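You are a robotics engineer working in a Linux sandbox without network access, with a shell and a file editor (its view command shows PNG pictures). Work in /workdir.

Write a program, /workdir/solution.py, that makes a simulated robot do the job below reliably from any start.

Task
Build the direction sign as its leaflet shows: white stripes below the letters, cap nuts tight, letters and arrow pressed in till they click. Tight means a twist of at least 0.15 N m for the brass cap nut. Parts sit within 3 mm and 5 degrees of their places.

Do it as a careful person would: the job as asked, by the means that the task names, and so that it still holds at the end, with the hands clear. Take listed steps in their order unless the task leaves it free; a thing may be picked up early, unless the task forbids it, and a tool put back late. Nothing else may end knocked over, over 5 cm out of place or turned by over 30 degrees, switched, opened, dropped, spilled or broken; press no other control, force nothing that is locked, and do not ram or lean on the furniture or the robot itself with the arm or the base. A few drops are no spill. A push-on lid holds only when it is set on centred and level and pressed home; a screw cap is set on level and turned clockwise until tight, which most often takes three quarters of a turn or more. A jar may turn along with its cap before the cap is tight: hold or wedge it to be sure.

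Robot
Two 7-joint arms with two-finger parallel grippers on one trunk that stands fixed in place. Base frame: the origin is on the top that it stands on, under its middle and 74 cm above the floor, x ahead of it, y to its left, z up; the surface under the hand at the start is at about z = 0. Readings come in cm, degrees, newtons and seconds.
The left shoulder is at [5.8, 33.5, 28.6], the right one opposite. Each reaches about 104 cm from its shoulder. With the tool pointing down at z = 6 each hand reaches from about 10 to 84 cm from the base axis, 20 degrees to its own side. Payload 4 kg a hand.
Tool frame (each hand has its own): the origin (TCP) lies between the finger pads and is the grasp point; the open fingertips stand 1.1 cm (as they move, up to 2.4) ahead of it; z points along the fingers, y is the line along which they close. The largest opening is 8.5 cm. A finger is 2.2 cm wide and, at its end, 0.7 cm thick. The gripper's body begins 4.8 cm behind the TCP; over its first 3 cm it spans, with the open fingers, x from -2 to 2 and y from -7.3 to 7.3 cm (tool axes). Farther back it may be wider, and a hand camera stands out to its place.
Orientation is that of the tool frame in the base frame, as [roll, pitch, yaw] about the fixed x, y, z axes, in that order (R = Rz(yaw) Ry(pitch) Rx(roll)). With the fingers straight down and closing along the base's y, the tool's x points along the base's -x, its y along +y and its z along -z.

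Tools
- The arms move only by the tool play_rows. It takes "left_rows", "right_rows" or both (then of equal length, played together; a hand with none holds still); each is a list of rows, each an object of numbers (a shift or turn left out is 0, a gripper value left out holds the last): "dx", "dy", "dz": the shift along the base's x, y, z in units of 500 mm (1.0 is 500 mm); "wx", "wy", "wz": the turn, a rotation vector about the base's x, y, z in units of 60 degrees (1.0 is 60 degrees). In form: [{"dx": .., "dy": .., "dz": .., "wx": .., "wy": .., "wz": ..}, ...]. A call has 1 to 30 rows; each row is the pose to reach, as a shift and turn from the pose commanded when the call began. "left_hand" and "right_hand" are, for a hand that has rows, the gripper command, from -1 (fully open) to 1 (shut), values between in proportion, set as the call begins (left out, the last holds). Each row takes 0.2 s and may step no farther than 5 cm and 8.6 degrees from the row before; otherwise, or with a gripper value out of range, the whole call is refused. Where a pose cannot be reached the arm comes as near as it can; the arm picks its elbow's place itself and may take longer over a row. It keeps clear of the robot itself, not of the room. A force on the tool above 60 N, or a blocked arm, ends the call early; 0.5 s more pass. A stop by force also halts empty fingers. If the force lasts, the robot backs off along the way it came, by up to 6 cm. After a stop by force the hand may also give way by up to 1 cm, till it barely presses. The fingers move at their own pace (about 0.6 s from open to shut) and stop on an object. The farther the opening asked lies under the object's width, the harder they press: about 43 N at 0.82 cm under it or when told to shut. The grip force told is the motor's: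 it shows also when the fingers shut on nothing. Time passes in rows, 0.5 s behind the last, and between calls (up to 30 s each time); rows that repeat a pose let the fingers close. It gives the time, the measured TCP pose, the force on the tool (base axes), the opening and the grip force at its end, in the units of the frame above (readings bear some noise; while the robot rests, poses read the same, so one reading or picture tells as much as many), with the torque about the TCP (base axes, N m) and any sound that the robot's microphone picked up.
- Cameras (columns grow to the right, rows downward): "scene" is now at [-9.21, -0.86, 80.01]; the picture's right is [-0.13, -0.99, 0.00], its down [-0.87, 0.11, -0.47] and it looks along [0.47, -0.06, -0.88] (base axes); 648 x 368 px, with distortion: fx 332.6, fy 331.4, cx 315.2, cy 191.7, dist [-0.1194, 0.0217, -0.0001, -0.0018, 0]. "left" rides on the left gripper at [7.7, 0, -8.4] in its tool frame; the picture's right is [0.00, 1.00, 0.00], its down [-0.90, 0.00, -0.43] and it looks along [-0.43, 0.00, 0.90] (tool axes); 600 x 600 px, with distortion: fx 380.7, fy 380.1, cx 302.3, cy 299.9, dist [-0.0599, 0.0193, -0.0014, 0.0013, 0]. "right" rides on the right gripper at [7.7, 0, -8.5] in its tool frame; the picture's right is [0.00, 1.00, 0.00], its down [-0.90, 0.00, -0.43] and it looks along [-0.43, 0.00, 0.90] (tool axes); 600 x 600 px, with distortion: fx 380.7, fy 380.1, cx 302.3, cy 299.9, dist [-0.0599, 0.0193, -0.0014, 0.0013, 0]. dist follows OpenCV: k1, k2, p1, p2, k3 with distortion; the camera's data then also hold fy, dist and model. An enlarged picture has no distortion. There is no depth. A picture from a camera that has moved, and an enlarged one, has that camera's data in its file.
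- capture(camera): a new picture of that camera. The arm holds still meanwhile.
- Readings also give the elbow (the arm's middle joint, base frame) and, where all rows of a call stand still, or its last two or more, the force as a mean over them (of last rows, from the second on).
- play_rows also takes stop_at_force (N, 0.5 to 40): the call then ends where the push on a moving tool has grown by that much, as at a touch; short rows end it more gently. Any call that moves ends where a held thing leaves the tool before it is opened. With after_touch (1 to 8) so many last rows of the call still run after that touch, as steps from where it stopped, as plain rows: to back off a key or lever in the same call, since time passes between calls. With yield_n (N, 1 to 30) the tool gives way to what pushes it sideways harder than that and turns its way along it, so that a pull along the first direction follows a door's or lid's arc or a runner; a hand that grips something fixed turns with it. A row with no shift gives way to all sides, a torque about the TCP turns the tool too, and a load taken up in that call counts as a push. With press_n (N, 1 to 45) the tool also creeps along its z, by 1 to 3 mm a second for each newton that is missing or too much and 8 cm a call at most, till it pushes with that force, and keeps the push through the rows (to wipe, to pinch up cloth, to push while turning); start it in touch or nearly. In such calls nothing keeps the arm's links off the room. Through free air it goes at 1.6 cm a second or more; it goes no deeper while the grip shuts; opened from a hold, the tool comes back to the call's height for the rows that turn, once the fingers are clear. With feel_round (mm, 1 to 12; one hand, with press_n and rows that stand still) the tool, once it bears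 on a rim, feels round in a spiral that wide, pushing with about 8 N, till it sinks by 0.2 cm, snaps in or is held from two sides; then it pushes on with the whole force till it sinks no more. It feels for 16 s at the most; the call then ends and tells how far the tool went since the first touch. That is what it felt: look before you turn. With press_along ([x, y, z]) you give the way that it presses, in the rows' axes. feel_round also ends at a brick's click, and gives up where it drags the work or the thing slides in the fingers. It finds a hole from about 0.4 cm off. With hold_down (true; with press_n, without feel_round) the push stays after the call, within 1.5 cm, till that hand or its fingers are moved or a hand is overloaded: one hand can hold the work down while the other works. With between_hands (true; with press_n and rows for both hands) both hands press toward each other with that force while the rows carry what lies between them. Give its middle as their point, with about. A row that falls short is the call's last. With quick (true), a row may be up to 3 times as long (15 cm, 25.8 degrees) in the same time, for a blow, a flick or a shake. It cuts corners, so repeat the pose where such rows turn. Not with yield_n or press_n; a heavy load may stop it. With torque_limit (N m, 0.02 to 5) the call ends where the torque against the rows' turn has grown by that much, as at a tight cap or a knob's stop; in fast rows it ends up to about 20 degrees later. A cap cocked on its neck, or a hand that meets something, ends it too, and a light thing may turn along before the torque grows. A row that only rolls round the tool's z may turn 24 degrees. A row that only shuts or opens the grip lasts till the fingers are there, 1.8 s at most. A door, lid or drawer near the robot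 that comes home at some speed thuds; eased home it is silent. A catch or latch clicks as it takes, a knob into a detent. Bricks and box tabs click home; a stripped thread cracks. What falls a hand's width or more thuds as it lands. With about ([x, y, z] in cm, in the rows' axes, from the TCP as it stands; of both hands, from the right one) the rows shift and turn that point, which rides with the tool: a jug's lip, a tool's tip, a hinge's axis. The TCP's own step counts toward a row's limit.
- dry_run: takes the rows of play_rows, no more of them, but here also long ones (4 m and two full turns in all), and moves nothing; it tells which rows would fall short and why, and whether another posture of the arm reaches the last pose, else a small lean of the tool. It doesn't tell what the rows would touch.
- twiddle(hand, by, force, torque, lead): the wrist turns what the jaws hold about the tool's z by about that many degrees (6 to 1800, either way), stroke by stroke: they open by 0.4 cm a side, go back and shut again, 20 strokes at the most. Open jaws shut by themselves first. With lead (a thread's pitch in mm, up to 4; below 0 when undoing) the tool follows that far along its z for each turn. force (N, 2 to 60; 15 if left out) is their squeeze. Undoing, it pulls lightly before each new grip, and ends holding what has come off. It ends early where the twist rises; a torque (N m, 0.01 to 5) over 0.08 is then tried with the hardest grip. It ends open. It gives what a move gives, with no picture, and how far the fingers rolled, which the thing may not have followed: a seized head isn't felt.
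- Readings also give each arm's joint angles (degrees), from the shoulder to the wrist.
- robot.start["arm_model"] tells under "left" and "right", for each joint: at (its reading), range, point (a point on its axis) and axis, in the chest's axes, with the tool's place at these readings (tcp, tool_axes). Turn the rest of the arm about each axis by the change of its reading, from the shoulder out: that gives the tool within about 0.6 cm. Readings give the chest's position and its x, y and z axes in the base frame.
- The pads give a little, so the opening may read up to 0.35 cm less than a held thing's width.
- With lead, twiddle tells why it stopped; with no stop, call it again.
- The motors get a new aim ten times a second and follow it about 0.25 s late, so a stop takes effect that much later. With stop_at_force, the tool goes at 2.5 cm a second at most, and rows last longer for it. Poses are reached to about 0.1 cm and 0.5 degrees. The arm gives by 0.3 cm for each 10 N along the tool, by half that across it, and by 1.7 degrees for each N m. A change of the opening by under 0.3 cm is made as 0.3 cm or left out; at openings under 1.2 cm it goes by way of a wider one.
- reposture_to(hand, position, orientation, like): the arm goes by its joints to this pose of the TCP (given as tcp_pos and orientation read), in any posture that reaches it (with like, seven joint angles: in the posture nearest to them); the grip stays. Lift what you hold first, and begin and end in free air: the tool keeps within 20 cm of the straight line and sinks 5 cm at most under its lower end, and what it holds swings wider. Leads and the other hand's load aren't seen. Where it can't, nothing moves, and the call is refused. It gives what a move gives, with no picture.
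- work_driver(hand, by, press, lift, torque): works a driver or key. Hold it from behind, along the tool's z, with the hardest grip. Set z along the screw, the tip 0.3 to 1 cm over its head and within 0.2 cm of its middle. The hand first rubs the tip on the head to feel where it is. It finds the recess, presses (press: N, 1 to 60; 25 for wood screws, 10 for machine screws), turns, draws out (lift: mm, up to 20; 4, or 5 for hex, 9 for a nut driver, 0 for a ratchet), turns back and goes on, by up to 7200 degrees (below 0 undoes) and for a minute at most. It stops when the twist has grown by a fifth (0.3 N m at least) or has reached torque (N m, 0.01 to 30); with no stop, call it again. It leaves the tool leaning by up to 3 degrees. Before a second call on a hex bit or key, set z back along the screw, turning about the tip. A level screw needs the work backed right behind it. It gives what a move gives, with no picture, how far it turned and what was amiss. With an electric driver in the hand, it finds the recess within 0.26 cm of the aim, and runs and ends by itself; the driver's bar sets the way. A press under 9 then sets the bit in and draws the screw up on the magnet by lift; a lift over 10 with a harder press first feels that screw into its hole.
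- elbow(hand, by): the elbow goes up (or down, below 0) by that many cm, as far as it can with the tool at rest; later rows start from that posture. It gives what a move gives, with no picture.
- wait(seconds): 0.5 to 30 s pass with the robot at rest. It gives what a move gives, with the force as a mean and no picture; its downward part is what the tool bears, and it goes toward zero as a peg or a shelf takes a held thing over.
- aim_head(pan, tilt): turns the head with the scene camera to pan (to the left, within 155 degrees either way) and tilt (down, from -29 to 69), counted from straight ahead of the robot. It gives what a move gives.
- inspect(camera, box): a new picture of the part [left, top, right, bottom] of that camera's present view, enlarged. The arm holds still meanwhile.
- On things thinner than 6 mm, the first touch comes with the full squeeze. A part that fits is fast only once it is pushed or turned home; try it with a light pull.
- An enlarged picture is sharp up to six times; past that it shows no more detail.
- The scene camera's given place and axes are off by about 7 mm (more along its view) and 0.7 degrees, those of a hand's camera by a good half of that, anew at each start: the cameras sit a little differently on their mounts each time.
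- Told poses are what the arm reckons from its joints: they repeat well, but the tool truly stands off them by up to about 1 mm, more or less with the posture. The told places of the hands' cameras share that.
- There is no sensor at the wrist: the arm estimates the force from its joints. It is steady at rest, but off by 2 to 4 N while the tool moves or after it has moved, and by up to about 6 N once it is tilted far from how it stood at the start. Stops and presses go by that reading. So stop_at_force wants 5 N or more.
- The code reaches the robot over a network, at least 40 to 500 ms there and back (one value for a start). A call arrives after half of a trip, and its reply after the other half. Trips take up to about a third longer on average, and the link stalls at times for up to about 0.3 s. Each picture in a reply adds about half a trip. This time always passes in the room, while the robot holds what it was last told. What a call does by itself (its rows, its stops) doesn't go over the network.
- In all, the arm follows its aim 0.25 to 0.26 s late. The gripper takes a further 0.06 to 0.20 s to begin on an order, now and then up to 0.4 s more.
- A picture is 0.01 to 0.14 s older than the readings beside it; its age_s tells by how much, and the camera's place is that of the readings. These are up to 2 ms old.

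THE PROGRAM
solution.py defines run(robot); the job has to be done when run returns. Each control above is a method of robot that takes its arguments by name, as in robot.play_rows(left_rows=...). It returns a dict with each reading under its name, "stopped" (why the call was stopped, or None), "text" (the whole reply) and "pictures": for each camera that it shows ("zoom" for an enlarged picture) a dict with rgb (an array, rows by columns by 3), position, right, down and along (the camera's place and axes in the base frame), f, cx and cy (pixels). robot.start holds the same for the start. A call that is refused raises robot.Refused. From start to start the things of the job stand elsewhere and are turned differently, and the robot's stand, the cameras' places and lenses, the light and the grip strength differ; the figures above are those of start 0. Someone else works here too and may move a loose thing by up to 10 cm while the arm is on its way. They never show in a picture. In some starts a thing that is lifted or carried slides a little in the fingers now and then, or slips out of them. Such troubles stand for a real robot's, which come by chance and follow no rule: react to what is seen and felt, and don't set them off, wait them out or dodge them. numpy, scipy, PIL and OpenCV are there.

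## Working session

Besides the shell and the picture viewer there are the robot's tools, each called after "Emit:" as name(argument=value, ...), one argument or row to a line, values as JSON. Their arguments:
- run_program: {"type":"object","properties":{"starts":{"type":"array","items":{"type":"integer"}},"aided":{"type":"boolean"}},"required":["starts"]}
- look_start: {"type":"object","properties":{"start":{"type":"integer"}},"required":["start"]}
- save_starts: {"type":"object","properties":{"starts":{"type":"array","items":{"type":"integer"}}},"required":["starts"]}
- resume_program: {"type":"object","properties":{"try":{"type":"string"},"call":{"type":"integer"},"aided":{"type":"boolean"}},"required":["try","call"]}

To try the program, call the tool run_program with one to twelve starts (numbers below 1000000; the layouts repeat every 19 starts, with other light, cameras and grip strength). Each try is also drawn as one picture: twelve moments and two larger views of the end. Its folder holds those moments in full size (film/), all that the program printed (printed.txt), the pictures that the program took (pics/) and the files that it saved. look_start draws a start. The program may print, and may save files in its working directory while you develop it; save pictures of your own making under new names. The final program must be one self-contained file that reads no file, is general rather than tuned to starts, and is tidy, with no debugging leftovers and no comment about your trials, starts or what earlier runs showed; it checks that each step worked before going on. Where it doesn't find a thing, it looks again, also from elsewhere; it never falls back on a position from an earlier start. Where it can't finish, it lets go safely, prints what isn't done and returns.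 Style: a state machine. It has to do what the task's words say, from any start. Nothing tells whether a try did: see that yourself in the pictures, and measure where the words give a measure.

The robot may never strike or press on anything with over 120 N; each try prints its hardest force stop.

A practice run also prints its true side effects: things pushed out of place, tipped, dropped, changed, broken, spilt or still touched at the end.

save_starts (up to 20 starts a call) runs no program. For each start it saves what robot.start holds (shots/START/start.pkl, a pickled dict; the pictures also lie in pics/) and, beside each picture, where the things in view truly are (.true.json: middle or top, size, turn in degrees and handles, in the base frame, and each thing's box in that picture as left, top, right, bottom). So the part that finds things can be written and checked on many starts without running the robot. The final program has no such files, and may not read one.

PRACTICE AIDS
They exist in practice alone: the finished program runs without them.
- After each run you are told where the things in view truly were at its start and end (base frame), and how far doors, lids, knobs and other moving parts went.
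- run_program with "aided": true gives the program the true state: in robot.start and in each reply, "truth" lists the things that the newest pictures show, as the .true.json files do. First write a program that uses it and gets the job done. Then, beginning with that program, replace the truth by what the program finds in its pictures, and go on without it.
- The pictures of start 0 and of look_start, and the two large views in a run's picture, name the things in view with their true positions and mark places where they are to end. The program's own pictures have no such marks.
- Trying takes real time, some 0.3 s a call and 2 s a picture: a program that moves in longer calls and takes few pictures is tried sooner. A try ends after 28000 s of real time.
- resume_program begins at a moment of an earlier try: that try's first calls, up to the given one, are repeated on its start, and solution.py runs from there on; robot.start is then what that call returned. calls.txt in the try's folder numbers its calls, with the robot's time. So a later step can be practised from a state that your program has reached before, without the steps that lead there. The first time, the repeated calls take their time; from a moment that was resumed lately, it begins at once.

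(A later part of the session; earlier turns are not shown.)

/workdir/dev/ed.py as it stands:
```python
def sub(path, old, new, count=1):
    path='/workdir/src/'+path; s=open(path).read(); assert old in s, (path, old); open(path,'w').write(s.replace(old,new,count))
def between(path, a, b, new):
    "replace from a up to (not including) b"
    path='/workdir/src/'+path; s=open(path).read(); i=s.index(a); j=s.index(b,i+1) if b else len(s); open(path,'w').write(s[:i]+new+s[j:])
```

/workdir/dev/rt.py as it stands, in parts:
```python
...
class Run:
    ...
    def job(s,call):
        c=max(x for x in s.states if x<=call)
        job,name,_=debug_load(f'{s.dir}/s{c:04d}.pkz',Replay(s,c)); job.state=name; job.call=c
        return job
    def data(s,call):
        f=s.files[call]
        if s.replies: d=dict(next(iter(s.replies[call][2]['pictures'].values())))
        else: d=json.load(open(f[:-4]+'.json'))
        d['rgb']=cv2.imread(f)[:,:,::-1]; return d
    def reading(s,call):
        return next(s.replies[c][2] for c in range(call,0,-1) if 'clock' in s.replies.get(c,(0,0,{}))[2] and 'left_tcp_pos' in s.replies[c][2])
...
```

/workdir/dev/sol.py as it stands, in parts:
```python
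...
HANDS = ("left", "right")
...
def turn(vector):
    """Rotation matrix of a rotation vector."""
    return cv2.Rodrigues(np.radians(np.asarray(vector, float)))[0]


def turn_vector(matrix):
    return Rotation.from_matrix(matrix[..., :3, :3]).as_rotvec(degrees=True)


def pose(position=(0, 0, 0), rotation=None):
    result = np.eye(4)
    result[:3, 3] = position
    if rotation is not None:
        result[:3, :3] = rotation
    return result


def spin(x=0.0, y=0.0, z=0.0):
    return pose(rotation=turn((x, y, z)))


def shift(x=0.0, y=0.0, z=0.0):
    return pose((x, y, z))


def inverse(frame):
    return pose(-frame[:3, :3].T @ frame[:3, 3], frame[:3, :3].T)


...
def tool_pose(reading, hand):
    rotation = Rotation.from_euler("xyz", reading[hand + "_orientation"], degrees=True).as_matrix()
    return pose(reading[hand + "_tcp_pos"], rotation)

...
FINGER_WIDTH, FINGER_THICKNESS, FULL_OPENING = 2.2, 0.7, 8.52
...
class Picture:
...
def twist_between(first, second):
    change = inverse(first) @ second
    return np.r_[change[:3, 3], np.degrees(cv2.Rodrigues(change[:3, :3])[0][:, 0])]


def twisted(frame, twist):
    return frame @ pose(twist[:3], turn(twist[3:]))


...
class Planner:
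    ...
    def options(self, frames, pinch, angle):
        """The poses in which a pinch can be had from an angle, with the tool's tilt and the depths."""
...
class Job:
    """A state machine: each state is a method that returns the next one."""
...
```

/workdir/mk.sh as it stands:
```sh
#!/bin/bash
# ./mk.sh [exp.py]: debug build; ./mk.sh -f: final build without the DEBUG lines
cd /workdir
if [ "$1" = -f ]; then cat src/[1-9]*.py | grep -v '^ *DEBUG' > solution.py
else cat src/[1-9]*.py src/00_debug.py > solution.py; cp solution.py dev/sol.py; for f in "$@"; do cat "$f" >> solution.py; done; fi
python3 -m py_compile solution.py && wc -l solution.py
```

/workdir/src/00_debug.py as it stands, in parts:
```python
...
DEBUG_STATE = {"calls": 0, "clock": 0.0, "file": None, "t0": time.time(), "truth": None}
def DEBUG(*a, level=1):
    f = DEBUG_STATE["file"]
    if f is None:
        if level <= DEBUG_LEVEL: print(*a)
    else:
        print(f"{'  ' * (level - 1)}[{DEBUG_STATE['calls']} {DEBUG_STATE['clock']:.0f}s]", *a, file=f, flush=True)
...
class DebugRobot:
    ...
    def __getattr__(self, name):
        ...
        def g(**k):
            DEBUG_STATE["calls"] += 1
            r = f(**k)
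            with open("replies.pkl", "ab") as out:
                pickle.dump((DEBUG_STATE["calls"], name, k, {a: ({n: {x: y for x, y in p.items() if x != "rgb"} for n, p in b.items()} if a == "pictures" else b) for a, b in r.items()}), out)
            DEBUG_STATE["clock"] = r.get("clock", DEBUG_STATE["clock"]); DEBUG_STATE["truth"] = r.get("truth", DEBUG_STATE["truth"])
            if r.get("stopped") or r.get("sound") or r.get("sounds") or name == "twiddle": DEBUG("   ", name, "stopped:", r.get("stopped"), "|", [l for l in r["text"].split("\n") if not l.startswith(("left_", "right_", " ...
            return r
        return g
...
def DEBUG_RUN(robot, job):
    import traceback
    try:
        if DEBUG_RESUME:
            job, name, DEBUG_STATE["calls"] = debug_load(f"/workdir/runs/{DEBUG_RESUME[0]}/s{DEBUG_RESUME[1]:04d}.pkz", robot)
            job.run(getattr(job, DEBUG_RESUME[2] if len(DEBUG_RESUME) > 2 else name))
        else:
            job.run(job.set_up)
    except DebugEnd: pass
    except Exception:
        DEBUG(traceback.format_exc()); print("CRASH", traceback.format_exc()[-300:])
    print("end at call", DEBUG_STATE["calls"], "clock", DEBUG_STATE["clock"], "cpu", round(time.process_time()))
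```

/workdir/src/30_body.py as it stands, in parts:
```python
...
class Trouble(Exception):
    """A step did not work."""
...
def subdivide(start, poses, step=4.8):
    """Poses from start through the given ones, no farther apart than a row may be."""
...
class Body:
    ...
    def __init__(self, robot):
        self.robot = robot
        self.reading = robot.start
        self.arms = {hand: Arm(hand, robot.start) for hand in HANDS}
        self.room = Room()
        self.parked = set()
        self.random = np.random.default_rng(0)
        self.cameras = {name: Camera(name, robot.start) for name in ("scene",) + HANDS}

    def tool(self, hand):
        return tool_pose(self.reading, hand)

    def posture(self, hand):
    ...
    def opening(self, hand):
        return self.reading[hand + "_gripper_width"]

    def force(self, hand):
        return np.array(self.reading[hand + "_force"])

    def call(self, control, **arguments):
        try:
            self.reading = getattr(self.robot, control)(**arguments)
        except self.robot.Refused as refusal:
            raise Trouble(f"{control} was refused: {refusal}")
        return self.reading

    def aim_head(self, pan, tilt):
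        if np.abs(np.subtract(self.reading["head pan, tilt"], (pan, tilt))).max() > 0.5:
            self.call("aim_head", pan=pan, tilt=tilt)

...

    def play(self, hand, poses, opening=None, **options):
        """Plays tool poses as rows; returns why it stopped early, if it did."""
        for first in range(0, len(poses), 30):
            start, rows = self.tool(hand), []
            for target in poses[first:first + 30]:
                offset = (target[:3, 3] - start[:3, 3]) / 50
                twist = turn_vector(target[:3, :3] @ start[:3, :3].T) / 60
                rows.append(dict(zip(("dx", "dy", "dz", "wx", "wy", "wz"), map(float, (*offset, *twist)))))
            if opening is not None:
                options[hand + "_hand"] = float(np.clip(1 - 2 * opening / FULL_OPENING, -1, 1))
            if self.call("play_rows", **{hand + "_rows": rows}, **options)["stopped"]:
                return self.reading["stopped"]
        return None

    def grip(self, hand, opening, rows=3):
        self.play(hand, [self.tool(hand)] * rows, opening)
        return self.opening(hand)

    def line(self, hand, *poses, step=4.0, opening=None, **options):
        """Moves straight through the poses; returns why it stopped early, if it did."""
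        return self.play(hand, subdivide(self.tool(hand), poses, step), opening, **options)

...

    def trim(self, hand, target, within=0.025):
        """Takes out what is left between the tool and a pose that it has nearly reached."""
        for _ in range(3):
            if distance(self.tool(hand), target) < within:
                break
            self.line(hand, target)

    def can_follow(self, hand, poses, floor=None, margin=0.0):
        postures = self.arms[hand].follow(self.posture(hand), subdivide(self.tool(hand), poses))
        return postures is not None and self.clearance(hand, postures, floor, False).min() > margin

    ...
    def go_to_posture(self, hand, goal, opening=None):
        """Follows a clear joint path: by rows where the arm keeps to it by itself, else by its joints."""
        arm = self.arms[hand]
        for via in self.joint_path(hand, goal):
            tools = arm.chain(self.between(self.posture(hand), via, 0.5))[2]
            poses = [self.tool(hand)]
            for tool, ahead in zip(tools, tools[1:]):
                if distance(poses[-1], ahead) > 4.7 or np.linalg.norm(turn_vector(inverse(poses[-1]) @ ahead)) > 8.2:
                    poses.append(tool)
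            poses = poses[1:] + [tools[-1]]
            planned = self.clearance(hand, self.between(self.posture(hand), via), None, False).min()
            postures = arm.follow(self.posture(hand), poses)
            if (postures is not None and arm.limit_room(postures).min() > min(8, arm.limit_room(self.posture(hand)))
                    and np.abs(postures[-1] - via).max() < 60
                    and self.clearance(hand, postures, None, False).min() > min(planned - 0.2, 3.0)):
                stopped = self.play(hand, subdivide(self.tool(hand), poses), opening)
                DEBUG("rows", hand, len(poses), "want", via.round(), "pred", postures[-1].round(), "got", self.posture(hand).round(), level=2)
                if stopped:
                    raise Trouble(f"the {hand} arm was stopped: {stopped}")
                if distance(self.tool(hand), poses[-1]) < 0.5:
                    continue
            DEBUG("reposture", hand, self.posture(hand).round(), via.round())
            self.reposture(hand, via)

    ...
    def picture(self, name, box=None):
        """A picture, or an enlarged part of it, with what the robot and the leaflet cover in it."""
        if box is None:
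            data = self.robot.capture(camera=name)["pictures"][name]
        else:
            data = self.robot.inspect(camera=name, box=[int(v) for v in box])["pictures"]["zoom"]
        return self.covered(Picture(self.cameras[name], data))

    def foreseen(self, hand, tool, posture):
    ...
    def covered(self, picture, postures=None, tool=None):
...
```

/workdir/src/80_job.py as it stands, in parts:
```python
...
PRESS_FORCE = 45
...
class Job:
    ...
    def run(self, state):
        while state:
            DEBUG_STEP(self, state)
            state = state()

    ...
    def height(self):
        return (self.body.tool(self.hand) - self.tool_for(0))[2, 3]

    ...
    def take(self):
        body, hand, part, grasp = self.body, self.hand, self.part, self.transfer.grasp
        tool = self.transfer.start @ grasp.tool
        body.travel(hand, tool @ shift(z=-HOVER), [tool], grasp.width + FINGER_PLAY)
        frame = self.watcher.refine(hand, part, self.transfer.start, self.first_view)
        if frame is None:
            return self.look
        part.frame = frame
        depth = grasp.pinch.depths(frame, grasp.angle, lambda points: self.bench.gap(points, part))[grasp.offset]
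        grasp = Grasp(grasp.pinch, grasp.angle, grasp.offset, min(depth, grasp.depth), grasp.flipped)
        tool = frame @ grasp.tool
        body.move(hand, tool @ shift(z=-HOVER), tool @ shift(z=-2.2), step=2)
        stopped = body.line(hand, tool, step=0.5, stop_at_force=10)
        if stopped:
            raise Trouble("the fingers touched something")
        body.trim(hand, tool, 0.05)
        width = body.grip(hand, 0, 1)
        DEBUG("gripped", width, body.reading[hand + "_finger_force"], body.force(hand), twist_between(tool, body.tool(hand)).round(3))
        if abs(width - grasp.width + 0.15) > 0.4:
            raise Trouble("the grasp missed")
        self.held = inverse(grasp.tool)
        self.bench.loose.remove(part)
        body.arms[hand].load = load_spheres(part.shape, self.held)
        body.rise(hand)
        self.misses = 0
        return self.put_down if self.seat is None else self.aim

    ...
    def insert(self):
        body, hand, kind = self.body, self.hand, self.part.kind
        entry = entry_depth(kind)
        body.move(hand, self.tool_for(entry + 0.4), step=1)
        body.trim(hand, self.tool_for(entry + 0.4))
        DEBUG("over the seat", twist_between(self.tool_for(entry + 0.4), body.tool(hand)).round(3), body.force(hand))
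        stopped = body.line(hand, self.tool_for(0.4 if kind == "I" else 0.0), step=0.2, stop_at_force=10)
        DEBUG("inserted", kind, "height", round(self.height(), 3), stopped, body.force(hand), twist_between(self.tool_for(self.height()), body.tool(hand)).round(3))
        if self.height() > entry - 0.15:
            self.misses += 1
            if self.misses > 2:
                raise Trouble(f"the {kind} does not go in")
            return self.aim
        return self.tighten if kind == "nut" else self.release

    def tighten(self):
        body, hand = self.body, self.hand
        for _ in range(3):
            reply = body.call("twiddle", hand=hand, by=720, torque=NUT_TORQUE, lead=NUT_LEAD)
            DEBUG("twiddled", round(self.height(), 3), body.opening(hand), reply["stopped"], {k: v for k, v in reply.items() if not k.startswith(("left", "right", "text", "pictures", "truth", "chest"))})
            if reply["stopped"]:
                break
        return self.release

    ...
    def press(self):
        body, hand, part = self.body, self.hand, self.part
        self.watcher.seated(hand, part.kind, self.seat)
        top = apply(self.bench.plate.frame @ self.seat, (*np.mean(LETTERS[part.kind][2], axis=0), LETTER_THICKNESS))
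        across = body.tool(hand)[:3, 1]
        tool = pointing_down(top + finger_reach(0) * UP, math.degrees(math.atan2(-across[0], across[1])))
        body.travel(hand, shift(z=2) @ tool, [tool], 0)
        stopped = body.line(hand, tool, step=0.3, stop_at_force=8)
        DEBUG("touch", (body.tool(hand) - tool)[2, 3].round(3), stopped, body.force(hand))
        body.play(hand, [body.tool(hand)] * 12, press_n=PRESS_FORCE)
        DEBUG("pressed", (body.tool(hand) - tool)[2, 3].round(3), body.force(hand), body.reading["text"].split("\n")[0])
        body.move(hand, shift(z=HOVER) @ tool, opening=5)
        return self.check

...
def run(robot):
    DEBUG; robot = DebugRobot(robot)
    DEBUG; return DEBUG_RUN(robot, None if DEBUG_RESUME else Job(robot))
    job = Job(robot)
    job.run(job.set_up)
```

```bash
cd /workdir/dev && cat > b2.py <<'EOF'
from rt import *
import sys
R=Run(sys.argv[1]); job=R.job(int(sys.argv[2])); b=job.body; h=sys.argv[4]
last=None; cmd=None
for c in range(int(sys.argv[2]),int(sys.argv[3])):
    n,k,r=R.replies[c]
    if n in('capture','inspect'):
        p=Picture(b.cameras[h],R.data(c)); tool=p.told@inverse(b.cameras[h].mount)
        print(c,n,'pic tool - last',(tool-last)[:3,3].round(3),turn_vector(tool@inverse(last)).round(2))
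    elif n=='play_rows':
        tool=tool_pose(r,h); row=k[h+'_rows'][-1]; d=np.array([row[a] for a in('dx','dy','dz')])*50; w=np.array([row[a] for a in('wx','wy','wz')])*60
        if last is not None: print(c,len(k[h+'_rows']),'asked',d.round(3),w.round(2),'got',(tool-last)[:3,3].round(3),turn_vector(tool@inverse(last)).round(2),'F',r[h+'_force'])
        last=tool
    else: print(c,n); last=tool_pose(r,h)
EOF
python3 b2.py 011_start0 216 260 left; python3 -c "
from rt import *
R=Run('011_start0'); print(R.replies[235][2]['text'][:1500]); print(R.replies[235][2].keys())"
```

```text
217 inspect pic tool - last [ 0.003 -0.034  0.035] [-0.11  0.09  0.03]
218 2 asked [-0.055 -0.081 -1.774] [-0.18  0.16  0.2 ] got [-0.03 -0.16 -1.74] [-0.4  0.3  0.5] F [0.5, -0.2, -1.7]
219 5 asked [-0.035  0.08  -2.234] [ 0.22 -0.14 -0.3 ] got [-0.07  0.12 -2.25] [ 0.   0.  -0.5] F [-0.7, -0.3, -0.8]
220 1 asked [ 0.035 -0.04   0.016] [ 0.22 -0.14  0.2 ] got [ 0.03 -0.06  0.08] [ 0.4 -0.4  0.4] F [0.7, -1.0, 0.4]
221 1 asked [ 0.005  0.02  -0.064] [-0.18  0.26 -0.2 ] got [ 0.01  0.1  -0.15] [-0.   0.1  0. ] F [0.3, -1.3, -0.5]
222 1 asked [-0.005 -0.08   0.086] [-0.18  0.16 -0.2 ] got [-0.01 -0.1   0.11] [ 0.1  0.5 -0.5] F [-0.7, -1.7, 0.7]
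223 1 asked [0. 0. 0.] [0. 0. 0.] got [-0.01  0.01 -0.03] [-0.5   0.1   0.01] F [-2.2, -3.4, -0.3]
224 3 asked [0.    0.    6.497] [0. 0. 0.] got [-0.01 -0.03  6.59] [0. 0. 0.] F [1.9, -0.9, -0.7]
225 5 asked [-10.593  -7.186   5.819] [-0.2  -0.25  0.3 ] got [-10.58  -7.22   5.79] [-0.  -0.2  0.1] F [0.1, -1.1, 0.0]
226 inspect pic tool - last [ 0.006 -0.019 -0.006] [-0.02 -0.   -0.03]
227 capture pic tool - last [ 0.007 -0.008 -0.015] [-0.02 -0.01 -0.03]
228 2 asked [ 0.148 -0.081 -6.106] [-0.03 -0.31  0.67] got [ 0.16 -0.09 -6.21] [-0.3 -0.3  1. ] F [-1.5, -0.1, -0.9]
229 inspect pic tool - last [-0.052 -0.039  0.02 ] [-0.   -0.05 -0.04]
230 capture pic tool - last [-0.042 -0.039  0.06 ] [-0.01 -0.05 -0.04]
231 2 asked [ 0.053 -0.013 -1.549] [ 0.26  0.03 -0.31] got [ 0.04 -0.01 -1.5 ] [ 0.5 -0.2 -0.5] F [-0.6, 0.2, -1.9]
232 1 asked [ 0.013 -0.003 -0.049] [-0.24  0.22  0.2 ] got [-0.01  0.03 -0.02] [-0.4  0.1  0.4] F [-0.5, 1.0, -0.8]
233 1 asked [ 0.023 -0.033 -0.029] [ 0.16  0.13 -0.2 ] got [-0.01 -0.01 -0.05] [ 0.1  0.  -0.1] F [0.2, -1.4, 0.9]
234 1 asked [ 0.033 -0.023  0.021] [ 0.06  0.13 -0.1 ] got [ 0.06 -0.04  0.01] [ 0.1  0.5 -0.5] F [-1.3, 1.2, -0.6]
235 6 asked [-0.027  0.017 -1.089] [-0.04 -0.37  0.4 ] got [ 0.01  0.01 -0.44] [ 0.  -0.5  0.4] F [-1.1, 1.0, 0.4]
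236 1 asked [0.    0.    2.328] [0. 0. 0.] got [-0.09  0.01  2.25] [-0.  -0.   0.1] F [-0.7, -1.0, -2.2]
237 3 asked [ 0.053 -0.003  5.801] [-0.04  0.13 -0.1 ] got [ 0.12 -0.05  5.91] [-0.1 -0.   0. ] F [1.2, -0.7, -1.5]
238 inspect pic tool - last [-0.009 -0.033 -0.008] [ 0.01  0.03 -0.03]
239 capture pic tool - last [-0.01  -0.021 -0.028] [ 0.02  0.04 -0.03]
240 2 asked [-0.171 -0.089 -6.095] [ 0.59 -0.47 -0.34] got [-0.13 -0.03 -6.11] [ 0.7 -0.4 -0.5] F [0.7, -0.9, 2.0]
241 inspect pic tool - last [-0.065 -0.019 -0.078] [ 0.06  0.06 -0.03]
242 capture pic tool - last [-0.055 -0.018 -0.068] [ 0.05  0.06 -0.02]
243 2 asked [ 0.019 -0.034 -1.53 ] [ 0.26 -0.15  0.19] got [ 0.02 -0.1  -1.61] [0.1 0.  0. ] F [-2.0, 1.0, -1.7]
244 1 asked [-0.001  0.066  0.08 ] [ 0.16 -0.15  0.19] got [0.01 0.1  0.13] [ 0.5 -0.1  0.5] F [0.2, 0.6, -3.0]
245 1 asked [-0.011 -0.034 -0.05 ] [-0.34 -0.05 -0.31] got [-0.04 -0.02 -0.09] [-0.5  0.1 -0.5] F [0.5, -1.1, -1.5]
246 1 asked [ 0.029 -0.014  0.04 ] [ 0.16 -0.15  0.19] got [0.09 0.04 0.07] [ 0.3 -0.4  0.5] F [0.2, 0.6, -1.3]
247 6 asked [-0.061 -0.054 -1.13 ] [-0.14  0.25 -0.31] got [-0.08 -0.05 -0.38] [-0.1  0.1 -0. ] F [-0.8, -1.5, -2.0]
248 1 asked [0.    0.    2.157] [0. 0. 0.] got [-0.02 -0.04  2.23] [0. 0. 0.] F [-0.9, -0.9, -0.9]
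249 3 asked [0.039 0.036 5.72 ] [-0.04  0.15 -0.31] got [0.05 0.06 5.65] [-0.1  0.3 -0.6] F [0.8, -0.5, -1.1]
250 inspect pic tool - last [-0.012 -0.043  0.035] [-0.06  0.04 -0.06]
251 capture pic tool - last [-0.011 -0.044  0.046] [-0.07  0.03 -0.05]
252 2 asked [-0.023 -0.055 -5.994] [-0.12 -0.54  0.25] got [ 0.06 -0.06 -5.96] [-0.1 -0.6 -0. ] F [0.7, -0.9, -1.1]
253 inspect pic tool - last [-0.049  0.008  0.012] [-0.04  0.14 -0.04]
254 capture pic tool - last [-0.049 -0.003  0.032] [-0.05  0.14 -0.03]
255 2 asked [-0.051 -0.011 -1.637] [ 0.12 -0.07  0.32] got [-0.08  0.03 -1.61] [-0.   0.1  0.5] F [-0.3, -0.7, -1.0]
256 1 asked [ 0.029 -0.041 -0.027] [ 0.12 -0.17 -0.18] got [-0.03 -0.09 -0.06] [ 0.41 -0.6   0.01] F [-0.5, 0.8, -1.5]
257 1 asked [0.059 0.049 0.033] [-0.28  0.43 -0.19] got [0.11 0.02 0.09] [-0.4   0.6  -0.51] F [-1.1, -0.7, 0.7]
258 1 asked [-0.051  0.029 -0.057] [ 0.12 -0.17  0.32] got [-0.08  0.02 -0.07] [-0.   0.   0.5] F [1.1, -0.7, -1.2]
259 6 asked [ 0.029  0.009 -1.087] [ 0.12 -0.17 -0.18] got [-0.01  0.04 -0.38] [-0.1  0.1 -0. ] F [0.3, 0.0, 0.9]
clock: 400.0
left_tcp_pos: [37.81, -21.4, 6.78]
left_orientation: [-179.8, -0.1, -179.5]
left_force: [-1.1, 1.0, 0.4]
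left_ft_torque: [-0.2, -0.23, -0.18]
left_gripper_width: 2.21
left_finger_force: 42.8
left_joint angles: [50.5, 58.2, -21.3, 60.3, 19.7, 64.6, 108.7]
left_elbow: [29.1, 5.91, 50.9]
right_tcp_pos: [23.88, -32.9, 58.22]
right_orientation: [-158.4, -3.8, -80.6]
right_force: [-1.2, 0.7, 0.4]
right_ft_torque: [-0.15, -0.38, -0.33]
right_gripper_width: 6.63
right_finger_force: 0.1
right_joint angles: [0.4, -25.0, 0.1, 75.0, 0.2, 108.1, -80.0]
right_elbow: [-11.79, -33.71, 66.71]
left joints allow a turn about the tool's z of: [80.0, -320.0]
chest position: [-0.01, -0.0, 28.58]
chest axes: [[1.0, 0.0, 0.0], [0.0, 1.0, 0.0], [0.0, 0.0, 1.0]]
head pan, tilt: [-9.9, 66.1]
stopped in row 6 (left hand): the force on the tool changed by as much as was asked; the commanded pose now lies on the row's line, as far along as the tool got
dict_keys(['stopped', 'text', 'clock', 'left_tcp_pos', 'left_orientation', 'left_force', 'left_ft_torque', 'left_gripper_width', 'left_finger_force', 'left_joint angles', 'left_elbow', 'right_tcp_pos', 'right_orientation', 'right_force', 'right_ft_torque', 'right_gripper_width', 'right_finger_force', 'right_joint angles', 'right_elbow', "left joints allow a turn about the tool's z of", 'chest position', 'chest axes', 'head pan, tilt', 'stopped in row 6 (left hand)', 'truth', 'pictures'])
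```

```bash
cd /workdir/dev && cat > b3.py <<'EOF'
from rt import *
import sys
R=Run(sys.argv[1]); job=R.job(int(sys.argv[2])); b=job.body; h=sys.argv[4]
cmd=None
for c in range(int(sys.argv[2]),int(sys.argv[3])):
    n,k,r=R.replies[c]
    if n in('capture','inspect'):
        if k['camera']!=h or cmd is None: continue
        p=Picture(b.cameras[h],R.data(c)); tool=p.told@inverse(b.cameras[h].mount)
    elif n=='play_rows' and h+'_rows' in k:
        tool=tool_pose(r,h); row=k[h+'_rows'][-1]; d=np.array([row[a] for a in('dx','dy','dz')])*50; w=np.array([row[a] for a in('wx','wy','wz')])*60
        if cmd is None or r['stopped']: cmd=tool
        else: cmd=pose(cmd[:3,3]+d,turn(w)@cmd[:3,:3]); n+=f' {len(k[h+"_rows"])} {d.round(2)}'
    else: continue
    print(c,(tool-cmd)[:3,3].round(2),turn_vector(tool@inverse(cmd)).round(1),n)
EOF
python3 b3.py 011_start0 211 260 left; python3 b3.py 011_start0 196 211 right
```

```text
212 [0. 0. 0.] [0. 0. 0.] play_rows
213 [-0.03 -0.12 -0.05] [ 0.   0.3 -0.4] play_rows 7 [ -2.36  -8.44 -12.69]
214 [-0.04 -0.15 -0.12] [-0.1  0.1 -0.2] play_rows 2 [0.03 0.12 0.05]
215 [-0.03 -0.16 -0.12] [-0.2  0.1 -0.2] inspect
216 [ 0.   -0.08 -0.09] [ 0.2 -0.  -0.4] play_rows 3 [-2.8   0.18 -8.75]
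217 [ 0.01 -0.11 -0.06] [ 0.1  0.1 -0.4] inspect
218 [ 0.03 -0.15 -0.06] [ 0.   0.1 -0.1] play_rows 2 [-0.05 -0.08 -1.77]
219 [-0.01 -0.12 -0.07] [-0.2  0.3 -0.3] play_rows 5 [-0.04  0.08 -2.23]
220 [-0.01 -0.14 -0.01] [-0.  -0.  -0.1] play_rows 1 [ 0.03 -0.04  0.02]
221 [-0.01 -0.06 -0.09] [ 0.1 -0.2  0.1] play_rows 1 [ 0.    0.02 -0.06]
222 [-0.01 -0.08 -0.07] [ 0.4  0.2 -0.2] play_rows 1 [-0.01 -0.08  0.09]
223 [-0.02 -0.07 -0.1 ] [-0.1  0.3 -0.2] play_rows 1 [0. 0. 0.]
224 [-0.03 -0.1  -0.01] [-0.1  0.3 -0.2] play_rows 3 [0.  0.  6.5]
225 [-0.02 -0.13 -0.04] [ 0.1  0.3 -0.4] play_rows 5 [-10.59  -7.19   5.82]
226 [-0.01 -0.15 -0.04] [ 0.1  0.3 -0.4] inspect
227 [-0.01 -0.14 -0.05] [ 0.1  0.3 -0.4] capture
228 [-0.01 -0.14 -0.14] [-0.2  0.3 -0.1] play_rows 2 [ 0.15 -0.08 -6.11]
229 [-0.06 -0.18 -0.12] [-0.2  0.3 -0.1] inspect
230 [-0.05 -0.18 -0.08] [-0.2  0.3 -0.1] capture
231 [-0.02 -0.14 -0.09] [ 0.1  0.1 -0.3] play_rows 2 [ 0.05 -0.01 -1.55]
232 [-0.04 -0.1  -0.06] [-0.1 -0.  -0.1] play_rows 1 [ 0.01 -0.   -0.05]
233 [-0.08 -0.08 -0.08] [-0.1 -0.2  0. ] play_rows 1 [ 0.02 -0.03 -0.03]
234 [-0.05 -0.1  -0.09] [-0.1  0.2 -0.3] play_rows 1 [ 0.03 -0.02  0.02]
235 [0. 0. 0.] [0. 0. 0.] play_rows
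236 [-0.09  0.01 -0.08] [-0.  -0.   0.1] play_rows 1 [0.   0.   2.33]
237 [-0.02 -0.04  0.03] [-0.1 -0.1  0.2] play_rows 3 [ 0.05 -0.    5.8 ]
238 [-0.03 -0.07  0.02] [-0.  -0.1  0.2] inspect
239 [-0.03 -0.06  0.  ] [-0.  -0.1  0.2] capture
240 [0.02 0.02 0.02] [ 0.1 -0.   0. ] play_rows 2 [-0.17 -0.09 -6.09]
241 [-0.05  0.   -0.06] [0.1 0.  0. ] inspect
242 [-0.04  0.   -0.05] [0.1 0.  0. ] capture
243 [ 0.02 -0.04 -0.06] [-0.1  0.1 -0.1] play_rows 2 [ 0.02 -0.03 -1.53]
244 [ 0.03 -0.01 -0.01] [0.2 0.2 0.2] play_rows 1 [-0.    0.07  0.08]
245 [ 0.    0.   -0.05] [ 0.1  0.3 -0. ] play_rows 1 [-0.01 -0.03 -0.05]
246 [ 0.06  0.06 -0.02] [0.2 0.  0.3] play_rows 1 [ 0.03 -0.01  0.04]
247 [0. 0. 0.] [0. 0. 0.] play_rows
248 [-0.02 -0.04  0.07] [0. 0. 0.] play_rows 1 [0.   0.   2.16]
249 [-0.01 -0.02  0.  ] [-0.1  0.1 -0.3] play_rows 3 [0.04 0.04 5.72]
250 [-0.02 -0.06  0.04] [-0.1  0.2 -0.3] inspect
251 [-0.02 -0.06  0.05] [-0.1  0.2 -0.3] capture
252 [ 0.07 -0.02  0.04] [-0.   0.1 -0.5] play_rows 2 [-0.02 -0.06 -5.99]
253 [ 0.03 -0.01  0.05] [-0.1  0.2 -0.6] inspect
254 [ 0.03 -0.02  0.07] [-0.1  0.2 -0.6] capture
255 [0.05 0.02 0.06] [-0.2  0.3 -0.4] play_rows 2 [-0.05 -0.01 -1.64]
256 [-0.01 -0.03  0.03] [ 0.1 -0.2 -0.2] play_rows 1 [ 0.03 -0.04 -0.03]
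257 [ 0.04 -0.06  0.09] [-0.  -0.  -0.5] play_rows 1 [0.06 0.05 0.03]
258 [ 0.01 -0.07  0.08] [-0.1  0.2 -0.3] play_rows 1 [-0.05  0.03 -0.06]
259 [0. 0. 0.] [0. 0. 0.] play_rows
196 [0. 0. 0.] [0. 0. 0.] play_rows
197 [ 0.05 -0.05 -0.06] [ 0.  -0.2  0. ] play_rows 2 [ 0.05 -0.07 -0.  ]
198 [ 0.07  0.03 -0.1 ] [-0.  -0.2  0. ] inspect
199 [ 0.07  0.03 -0.1 ] [-0.  -0.2  0. ] capture
200 [ 0.07 -0.04 -0.11] [ 0.3 -0.2  0.3] play_rows 2 [ 0.02  0.09 -5.83]
201 [ 0.1   0.06 -0.08] [ 0.2 -0.2  0.3] inspect
202 [ 0.11  0.07 -0.07] [ 0.2 -0.2  0.3] capture
203 [ 0.02 -0.08 -0.07] [0.1 0.  0.1] play_rows 2 [-0.06 -0.05 -1.45]
204 [-0.   -0.09 -0.06] [-0.1 -0.2 -0.1] play_rows 1 [ 0.05  0.04 -0.04]
205 [ 0.03 -0.02 -0.06] [ 0.2 -0.1  0.3] play_rows 1 [ 0.02  0.01 -0.01]
206 [ 0.04 -0.04 -0.07] [0.1 0.2 0.1] play_rows 1 [-0.03 -0.07 -0.  ]
207 [ 0.07 -0.1  -0.05] [-0.2 -0.1  0. ] play_rows 9 [-0.02  0.01 -1.69]
208 [ 0.07 -0.07 -0.07] [-0.2 -0.1  0. ] play_rows 2 [0. 0. 0.]
209 [ 0.03 -0.05 -0.01] [-0.2 -0.1  0. ] play_rows 3 [-0.02  0.06  4.  ]
210 [ 0.07  0.05 -0.05] [-0.2 -0.   0. ] inspect
```

```bash
cd /workdir/dev && python3 - <<'EOF'
from ed import *
sub('30_body.py','''        self.reading = robot.start
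''','''        self.reading = robot.start
        self.tools = {hand: tool_pose(robot.start, hand) for hand in HANDS}
        self.aims = dict(self.tools)        # the commanded poses, which rows refer to
''')
sub('30_body.py','''        return tool_pose(self.reading, hand)
''','''        return self.tools[hand]
''')
sub('30_body.py','''            raise Trouble(f"{control} was refused: {refusal}")
        return self.reading
''','''            raise Trouble(f"{control} was refused: {refusal}")
        self.tools = {hand: tool_pose(self.reading, hand) for hand in HANDS}
        if "hand" in arguments:
            self.aims[arguments["hand"]] = self.tools[arguments["hand"]]
        return self.reading
''')
between('30_body.py','    def play(','    def grip(','''    def play(self, hand, poses, opening=None, **options):
        """Plays tool poses as rows; returns why it stopped early, if it did."""
        for first in range(0, len(poses), 30):
            start, rows = self.aims[hand], []
            for target in poses[first:first + 30]:
                offset = (target[:3, 3] - start[:3, 3]) / 50
                twist = turn_vector(target[:3, :3] @ start[:3, :3].T) / 60
                rows.append(dict(zip(("dx", "dy", "dz", "wx", "wy", "wz"), map(float, (*offset, *twist)))))
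            if opening is not None:
                options[hand + "_hand"] = float(np.clip(1 - 2 * opening / FULL_OPENING, -1, 1))
            stopped = self.call("play_rows", **{hand + "_rows": rows}, **options)["stopped"]
            lag = twist_between(target, self.tool(hand))
            lost = stopped or "press_n" in options or np.linalg.norm(lag[:3]) > 1
            self.aims[hand] = self.tool(hand) if lost else twisted(target, 0.3 * lag)
            if stopped:
                return stopped
        return None

''')
sub('30_body.py','self.play(hand, [self.tool(hand)] * rows, opening)','self.play(hand, [self.aims[hand]] * rows, opening)')
sub('30_body.py','return self.play(hand, subdivide(self.tool(hand), poses, step), opening, **options)','return self.play(hand, subdivide(self.aims[hand], poses, step), opening, **options)')
sub('30_body.py','stopped = self.play(hand, subdivide(self.tool(hand), poses), opening)','stopped = self.line(hand, *poses, step=4.8, opening=opening)')
between('30_body.py','    def trim(','    def can_follow','''    def trim(self, hand, target, within=0.04):
        """Takes out what is left sideways between the tool and a pose that it has nearly reached."""
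        for _ in range(4):
            left = (target - self.tool(hand))[:2, 3]
            DEBUG("trim", left.round(3), level=2)
            if np.linalg.norm(left) < within:
                break
            self.aims[hand], aim = self.aims[hand], shift(*0.6 * left) @ self.aims[hand]
            self.play(hand, [aim] * 2)
            self.aims[hand] = target

''')
sub('30_body.py','''            self.aims[hand], aim = self.aims[hand], shift(*0.6 * left) @ self.aims[hand]
            self.play(hand, [aim] * 2)
''','''            self.play(hand, [shift(*0.6 * left) @ self.aims[hand]] * 2)
''')
sub('30_body.py','''        return self.covered(Picture(self.cameras[name], data))
''','''        picture = Picture(self.cameras[name], data)
        if name in HANDS:
            self.tools[name] = picture.told @ inverse(picture.camera.mount)
        return self.covered(picture)
''')
sub('80_job.py','''        if self.height() > entry - 0.15:''','''        if kind != "nut" and self.height() > entry - 0.15:''')
sub('80_job.py','''        body.trim(hand, tool, 0.05)
''','')
sub('80_job.py','body.play(hand, [body.tool(hand)] * 12, press_n=PRESS_FORCE)','body.play(hand, [body.aims[hand]] * 12, press_n=PRESS_FORCE)')
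sub('00_debug.py','''            job.run(getattr(job, DEBUG_RESUME[2]''','''            job.body.tools = {h: tool_pose(job.body.reading, h) for h in HANDS}
            if not hasattr(job.body, "aims"): job.body.aims = dict(job.body.tools)
            job.run(getattr(job, DEBUG_RESUME[2]''')
sub('00_debug.py','''DEBUG("   ", name, "stopped:", r.get("stopped"), "|", [l for l in r["text"].split("\\n") if not l.startswith(("left_", "right_", "chest", "head", "clock", "truth"))])''','''DEBUG("   >", name, [l.replace("the force on the tool changed by as much as was asked; the commanded pose now lies on the row's line, as far along as the tool got", "touch") for l in r["text"].split("\\n") if not l.startswith(("left_", "right_", "chest", "head", "clock", "truth", "left joints", "right joints"))])''')
sub('00_debug.py','''if r.get("stopped") or r.get("sound") or r.get("sounds") or name == "twiddle":''','''if name not in ("capture", "inspect") and any(not l.startswith(("left_", "right_", "chest", "head", "clock", "truth", "left joints", "right joints")) for l in r["text"].split("\\n") if l):''')
sub('80_job.py','''round(self.height(), 3), stopped, body.force(hand)''','''round(self.height(), 3), bool(stopped), body.force(hand)''')
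sub('80_job.py','''body.opening(hand), reply["stopped"], {k: v for k, v in reply.items() if not k.startswith(("left", "right", "text", "pictures", "truth", "chest"))})''','''body.opening(hand), body.force(hand), reply[hand + "_ft_torque"], [(t["name"][-9:], t["centre"], t["yaw"]) for t in DEBUG_STATE["truth"] or [] if "nut" in t["name"] or "plate" in t["name"]][:2])''')
EOF
cd .. && cat > exp/r.py <<'EOF'
DEBUG_RESUME=("011_start0",235,"tighten")
DEBUG_STOP=lambda job,state: state.__name__=="choose"
EOF
./mk.sh exp/r.py
```

```text
2116 solution.py
```

Emit:
resume_program(
  try="011_start0",
  call=235,
  aided=true,
)

```text
start 0: the program ran to its end; ended at 574 s after 6 calls; force stops 0; side effects: none; picture: runs/012_start0/film.png
truly, at the start (base frame, cm): dark sign backplate middle [33.3, -9.1, 2.2], turned -91.0 degrees; green sign slat middle [37.2, -38.0, 1.9], turned 0.0 degrees; blue sign slat middle [37.2, -47.0, 1.9], turned 0.0 degrees; standoff barrel middle [21.5, -16.5, 0.9], turned -173.0 degrees; standoff barrel middle [13.1, 1.3, 0.9], turned -54.0 degrees; standoff barrel middle [47.4, -1.1, 0.9], turned 20.0 degrees; standoff barrel middle [47.1, -7.0, 0.9], turned 109.0 degrees; brass cap nut middle [48.1, -14.1, 0.7], turned -158.0 degrees; brass cap nut middle [40.3, -32.3, 0.7], turned 98.0 degrees; brass cap nut middle [30.2, -57.0, 0.7], turned -40.0 degrees; brass cap nut middle [20.5, -27.5, 0.7], turned -156.0 degrees; white letter e middle [61.9, 26.9, 1.0], turned -113.0 degrees; white letter x middle [34.1, 41.6, 1.0], turned -93.0 degrees; white letter i middle [48.7, 37.0, 0.6], turned 139.0 degrees; white letter t middle [47.3, 7.8, 0.8], turned 86.0 degrees; white letter w middle [27.6, 11.8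, 0.9], turned -150.0 degrees
truly, at the end (base frame, cm): dark sign backplate middle [33.3, -9.2, 2.2], turned -91.0 degrees; green sign slat middle [37.8, -9.2, 3.3], turned -91.0 degrees; blue sign slat middle [28.8, -9.1, 3.3], turned -91.0 degrees; standoff barrel middle [28.6, -21.4, 2.1], turned -174.0 degrees; standoff barrel middle [28.9, 3.1, 2.1], turned -83.0 degrees; brass cap nut middle [37.7, -21.4, 4.3], turned -145.0 degrees; brass cap nut middle [40.3, -32.3, 0.7], turned 98.0 degrees; brass cap nut middle [30.2, -57.0, 0.7], turned -40.0 degrees; brass cap nut middle [20.5, -27.5, 0.7], turned -156.0 degrees; white letter e middle [61.9, 26.9, 1.0], turned -113.0 degrees; white letter x middle [34.1, 41.6, 1.0], turned -93.0 degrees; white letter i middle [48.7, 37.0, 0.6], turned 139.0 degrees; white letter t middle [47.3, 7.8, 0.8], turned 86.0 degrees; white letter w middle [27.6, 11.8, 0.9], turned -150.0 degrees; white letter c middle [7.3, 10.7, 0.9], turned 121.0 degrees; white pinned arrow middle [17.4, -7.3, 1.0], turned -87.0 degrees
end at call 241 clock 573.9 cpu 1
```

```bash
cd /workdir && cat runs/012_start0/log.txt | cut -c1-700
```

```text
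[235 0s] == tighten nut left cpu 1
[236 457s]    > twiddle ['fingers rolled: 720.0', 'strokes: 5']
[236 457s] twiddled 0.589 3.25 [ 0.  -1.8 -0.3] [0.07, 0.07, -0.23] [('backplate', [33.3, -9.2, 2.2], -90.0), ('s cap nut', [37.7, -21.4, 4.7], -152.0)]
[237 514s]    > twiddle ['fingers rolled: 720.0', 'strokes: 5']
[237 514s] twiddled 0.409 3.25 [ 0.   0.1 -0.9] [-0.12, 0.02, -0.02] [('backplate', [33.3, -9.2, 2.2], -90.0), ('s cap nut', [37.7, -21.4, 4.5], -149.0)]
[238 571s]    > twiddle ['fingers rolled: 720.0', 'strokes: 5']
[238 571s] twiddled 0.299 3.25 [-1.3  0.4 -0.3] [0.0, 0.11, -0.09] [('backplate', [33.3, -9.2, 2.2], -91.0), ('s cap nut', [37.7, -21.4, 4.3], -145.0)]
[238 571s] == release nut left cpu 1
[240 574s] == check nut left cpu 1
[241 574s] seated nut [ 0.024 -0.063  0.065  0.296  0.216  0.006] 0.98
[241 574s] == choose  left cpu 1
```

```bash
cd /workdir && cat > exp/r.py <<'EOF'
DEBUG_RESUME=("012_start0",238,"tighten")
DEBUG_STOP=lambda job,state: state.__name__=="choose"
EOF
sed -i 's/        for _ in range(3):\n            reply/XX/' src/80_job.py && python3 - <<'EOF'
import sys; sys.path.insert(0,'/workdir/dev')
from ed import *
sub('80_job.py','''        for _ in range(3):
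            reply = body.call("twiddle", hand=hand, by=720''','''        for _ in range(2):
            reply = body.call("twiddle", hand=hand, by=360''')
EOF
./mk.sh exp/r.py
```

```text
2116 solution.py
```

Emit:
resume_program(
  try="012_start0",
  call=238,
  aided=true,
)

```text
start 0: the program ran to its end; ended at 586 s after 4 calls; force stops 0; side effects: none; picture: runs/013_start0/film.png
truly, at the start (base frame, cm): dark sign backplate middle [33.3, -9.1, 2.2], turned -91.0 degrees; green sign slat middle [37.2, -38.0, 1.9], turned 0.0 degrees; blue sign slat middle [37.2, -47.0, 1.9], turned 0.0 degrees; standoff barrel middle [21.5, -16.5, 0.9], turned -173.0 degrees; standoff barrel middle [13.1, 1.3, 0.9], turned -54.0 degrees; standoff barrel middle [47.4, -1.1, 0.9], turned 20.0 degrees; standoff barrel middle [47.1, -7.0, 0.9], turned 109.0 degrees; brass cap nut middle [48.1, -14.1, 0.7], turned -158.0 degrees; brass cap nut middle [40.3, -32.3, 0.7], turned 98.0 degrees; brass cap nut middle [30.2, -57.0, 0.7], turned -40.0 degrees; brass cap nut middle [20.5, -27.5, 0.7], turned -156.0 degrees; white letter e middle [61.9, 26.9, 1.0], turned -113.0 degrees; white letter x middle [34.1, 41.6, 1.0], turned -93.0 degrees; white letter i middle [48.7, 37.0, 0.6], turned 139.0 degrees; white letter t middle [47.3, 7.8, 0.8], turned 86.0 degrees; white letter w middle [27.6, 11.8, 0.9], turned -150.0 degrees
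truly, at the end (base frame, cm): dark sign backplate middle [33.3, -9.2, 2.2], turned -91.0 degrees; green sign slat middle [37.8, -9.2, 3.3], turned -91.0 degrees; blue sign slat middle [28.8, -9.1, 3.3], turned -91.0 degrees; standoff barrel middle [28.6, -21.4, 2.1], turned -174.0 degrees; brass cap nut middle [37.7, -21.4, 4.3], turned -161.0 degrees; brass cap nut middle [40.3, -32.3, 0.7], turned 98.0 degrees; brass cap nut middle [30.2, -57.0, 0.7], turned -40.0 degrees; brass cap nut middle [20.5, -27.5, 0.7], turned -156.0 degrees; white letter e middle [61.9, 26.9, 1.0], turned -113.0 degrees; white letter x middle [34.1, 41.6, 1.0], turned -93.0 degrees; white letter i middle [48.7, 37.0, 0.6], turned 139.0 degrees; white letter t middle [47.3, 7.8, 0.8], turned 86.0 degrees; white letter w middle [27.6, 11.8, 0.9], turned -150.0 degrees; white letter c middle [7.3, 10.7, 0.9], turned 121.0 degrees; white pinned arrow middle [17.4, -7.3, 1.0], turned -87.0 degrees; direction sign leaflet middle [62.2, -5.2, 13.3], turned -93.0 degrees
end at call 242 clock 585.7 cpu 1
```

```bash
cd /workdir && cat runs/013_start0/log.txt | cut -c1-700
```

```text
[238 0s] == tighten nut left cpu 1
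[239 583s]    > twiddle ['fingers rolled: 11.0', 'strokes: 2', 'stopped: the twist at the wrist rose to the torque asked for']
[239 583s] twiddled 0.299 3.25 [ 0.2 -0.5 -0.6] [0.04, -0.02, -0.18] [('backplate', [33.3, -9.2, 2.2], -91.0), ('s cap nut', [37.7, -21.4, 4.3], -161.0)]
[239 583s] == release nut left cpu 1
[241 586s] == check nut left cpu 1
[242 586s] seated nut [ 0.027 -0.037  0.068  0.389  0.366  0.037] 0.98
[242 586s] == choose  left cpu 1
```

```bash
cd /workdir && cat > exp/r.py <<'EOF'
DEBUG_RESUME=("012_start0",238,"test")
def TR():
    t=DEBUG_STATE["truth"]; n=[x for x in t if "nut" in x["name"] and x["centre"][2]>3]; p=[x for x in t if "plate" in x["name"]]
    return (n[0]["yaw"],n[0]["centre"]) if n else None,(p[0]["yaw"],p[0]["centre"][:2]) if p else None
def test(self):
    b,h=self.body,self.hand
    b.grip(h,0,1); T=b.aims[h]
    for a in [-10,-20,-30]+list(range(-24,70,4)):
        b.play(h,[T@spin(z=a)]*2)
        DEBUG(a,round(twist_between(T,b.tool(h))[5],1),b.reading[h+"_ft_torque"][2],b.force(h),TR())
    b.grip(h,3.2); DEBUG(b.reading[h+"_ft_torque"][2],TR())
Job.test=test
EOF
./mk.sh exp/r.py
```

```text
2126 solution.py
```

Emit:
resume_program(
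  try="012_start0",
  call=238,
  aided=true,
)

```text
start 0: the program ran to its end; ended at 606 s after 29 calls; force stops 0; side effects: none; picture: runs/014_start0/film.png
truly, at the start (base frame, cm): dark sign backplate middle [33.3, -9.1, 2.2], turned -91.0 degrees; green sign slat middle [37.2, -38.0, 1.9], turned 0.0 degrees; blue sign slat middle [37.2, -47.0, 1.9], turned 0.0 degrees; standoff barrel middle [21.5, -16.5, 0.9], turned -173.0 degrees; standoff barrel middle [13.1, 1.3, 0.9], turned -54.0 degrees; standoff barrel middle [47.4, -1.1, 0.9], turned 20.0 degrees; standoff barrel middle [47.1, -7.0, 0.9], turned 109.0 degrees; brass cap nut middle [48.1, -14.1, 0.7], turned -158.0 degrees; brass cap nut middle [40.3, -32.3, 0.7], turned 98.0 degrees; brass cap nut middle [30.2, -57.0, 0.7], turned -40.0 degrees; brass cap nut middle [20.5, -27.5, 0.7], turned -156.0 degrees; white letter e middle [61.9, 26.9, 1.0], turned -113.0 degrees; white letter x middle [34.1, 41.6, 1.0], turned -93.0 degrees; white letter i middle [48.7, 37.0, 0.6], turned 139.0 degrees; white letter t middle [47.3, 7.8, 0.8], turned 86.0 degrees; white letter w middle [27.6, 11.8, 0.9], turned -150.0 degrees
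truly, at the end (base frame, cm): dark sign backplate middle [33.3, -9.2, 2.2], turned -91.0 degrees; green sign slat middle [37.8, -9.2, 3.3], turned -91.0 degrees; blue sign slat middle [28.8, -9.1, 3.3], turned -91.0 degrees; standoff barrel middle [28.6, -21.4, 2.1], turned -174.0 degrees; brass cap nut middle [37.7, -21.4, 4.3], turned -164.0 degrees; brass cap nut middle [40.3, -32.3, 0.7], turned 98.0 degrees; brass cap nut middle [30.2, -57.0, 0.7], turned -40.0 degrees; brass cap nut middle [20.5, -27.5, 0.7], turned -156.0 degrees; white letter x middle [34.1, 41.6, 1.0], turned -93.0 degrees; white letter i middle [48.7, 37.0, 0.6], turned 139.0 degrees; white letter t middle [47.3, 7.8, 0.8], turned 86.0 degrees; white letter w middle [27.6, 11.8, 0.9], turned -150.0 degrees; white letter c middle [7.3, 10.7, 0.9], turned 121.0 degrees; white pinned arrow middle [17.4, -7.3, 1.0], turned -87.0 degrees; direction sign leaflet middle [62.2, -5.2, 13.3], turned -93.0 degrees
end at call 267 clock 605.8 cpu 1
```

```bash
cd /workdir && cat runs/014_start0/log.txt | cut -c1-300
```

```text
[238 0s] == test nut left cpu 1
[240 574s] -10 -10.4 -0.05 [ 1.2  0.7 -0.9] ((-135.0, [37.7, -21.4, 4.3]), (-91.0, [33.3, -9.2]))
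[241 575s] -20 -20.2 0.0 [ 1.1 -0.1  0.7] ((-125.0, [37.7, -21.4, 4.3]), (-91.0, [33.3, -9.2]))
[242 576s] -30 -30.0 -0.11 [1.7 0.9 0.8] ((-115.0, [37.7, -21.4, 4.3]), (-91.0, [33.3, -9.2]))
[243 577s] -24 -24.0 -0.06 [ 2.1 -2.3 -1.6] ((-121.0, [37.7, -21.4, 4.3]), (-91.0, [33.3, -9.2]))
[244 578s] -20 -20.1 -0.01 [ 0.5 -0.1 -1.6] ((-125.0, [37.7, -21.4, 4.3]), (-91.0, [33.3, -9.2]))
[245 580s] -16 -16.1 0.19 [-0.5 -0.9  0.1] ((-129.0, [37.7, -21.4, 4.3]), (-91.0, [33.3, -9.2]))
[246 581s] -12 -12.1 0.02 [-1.4 -0.5  1.9] ((-133.0, [37.7, -21.4, 4.3]), (-91.0, [33.3, -9.2]))
[247 582s] -8 -7.9 0.05 [-0.3  0.1  2. ] ((-137.0, [37.7, -21.4, 4.3]), (-91.0, [33.3, -9.2]))
[248 583s] -4 -4.0 -0.05 [0.6 0.7 1.7] ((-141.0, [37.7, -21.4, 4.3]), (-91.0, [33.3, -9.2]))
[249 584s] 0 0.1 -0.15 [-0.3  1.8  0.2] ((-145.0, [37.7, -21.4, 4.3]), (-91.0, [33.3, -9.2]))
[250 586s] 4 3.7 -0.04 [-2.   0.4  2.3] ((-148.0, [37.7, -21.4, 4.3]), (-91.0, [33.3, -9.2]))
[251 587s] 8 7.8 -0.01 [ 1.  -0.5  0.4] ((-152.0, [37.7, -21.4, 4.3]), (-91.0, [33.3, -9.2]))
[252 588s] 12 11.9 0.09 [ 1.2 -0.8  0.4] ((-156.0, [37.7, -21.4, 4.3]), (-91.0, [33.3, -9.2]))
[253 589s] 16 15.7 0.13 [-1.1  0.1  0.2] ((-159.0, [37.7, -21.4, 4.3]), (-91.0, [33.3, -9.2]))
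[254 590s] 20 19.6 0.28 [-0.3 -0.4  0.9] ((-161.0, [37.7, -21.4, 4.3]), (-91.0, [33.3, -9.2]))
[255 591s] 24 23.9 0.21 [ 0.6 -0.7 -1.4] ((-163.0, [37.7, -21.4, 4.3]), (-91.0, [33.3, -9.2]))
[256 593s] 28 28.0 0.17 [-0.8 -0.6 -0.7] ((-163.0, [37.7, -21.4, 4.3]), (-91.0, [33.3, -9.2]))
[257 594s] 32 32.1 0.1 [ 0.7 -2.4  0.1] ((-163.0, [37.7, -21.4, 4.3]), (-91.0, [33.3, -9.2]))
[258 595s] 36 36.1 0.19 [ 1.  -2.6  0.1] ((-163.0, [37.7, -21.4, 4.3]), (-91.0, [33.3, -9.2]))
[259 596s] 40 40.0 0.08 [ 1.5 -1.  -1.3] ((-163.0, [37.7, -21.4, 4.3]), (-91.0, [33.3, -9.2]))
[260 597s] 44 44.2 0.21 [-2.1 -1.3 -0.4] ((-163.0, [37.7, -21.4, 4.3]), (-91.0, [33.3, -9.2]))
[261 598s] 48 48.0 0.12 [-2.  -1.5  2.1] ((-163.0, [37.7, -21.4, 4.3]), (-91.0, [33.3, -9.2]))
[262 600s] 52 52.1 0.0 [-1.4  1.  -0.6] ((-163.0, [37.7, -21.4, 4.3]), (-91.0, [33.3, -9.2]))
[263 601s] 56 55.8 -0.06 [-1.6 -2.5  0.2] ((-163.0, [37.7, -21.4, 4.3]), (-91.0, [33.3, -9.2]))
[264 602s] 60 59.7 0.07 [-3.5 -1.8  1.1] ((-163.0, [37.7, -21.4, 4.3]), (-91.0, [33.3, -9.2]))
[265 603s] 64 63.8 0.2 [ 0.7 -3.8 -0.8] ((-164.0, [37.7, -21.4, 4.3]), (-91.0, [33.3, -9.2]))
[266 604s] 68 67.8 0.16 [-1.9 -3.3 -1.3] ((-164.0, [37.7, -21.4, 4.3]), (-91.0, [33.3, -9.2]))
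[267 606s] -0.1 ((-164.0, [37.7, -21.4, 4.3]), (-91.0, [33.3, -9.2]))
```

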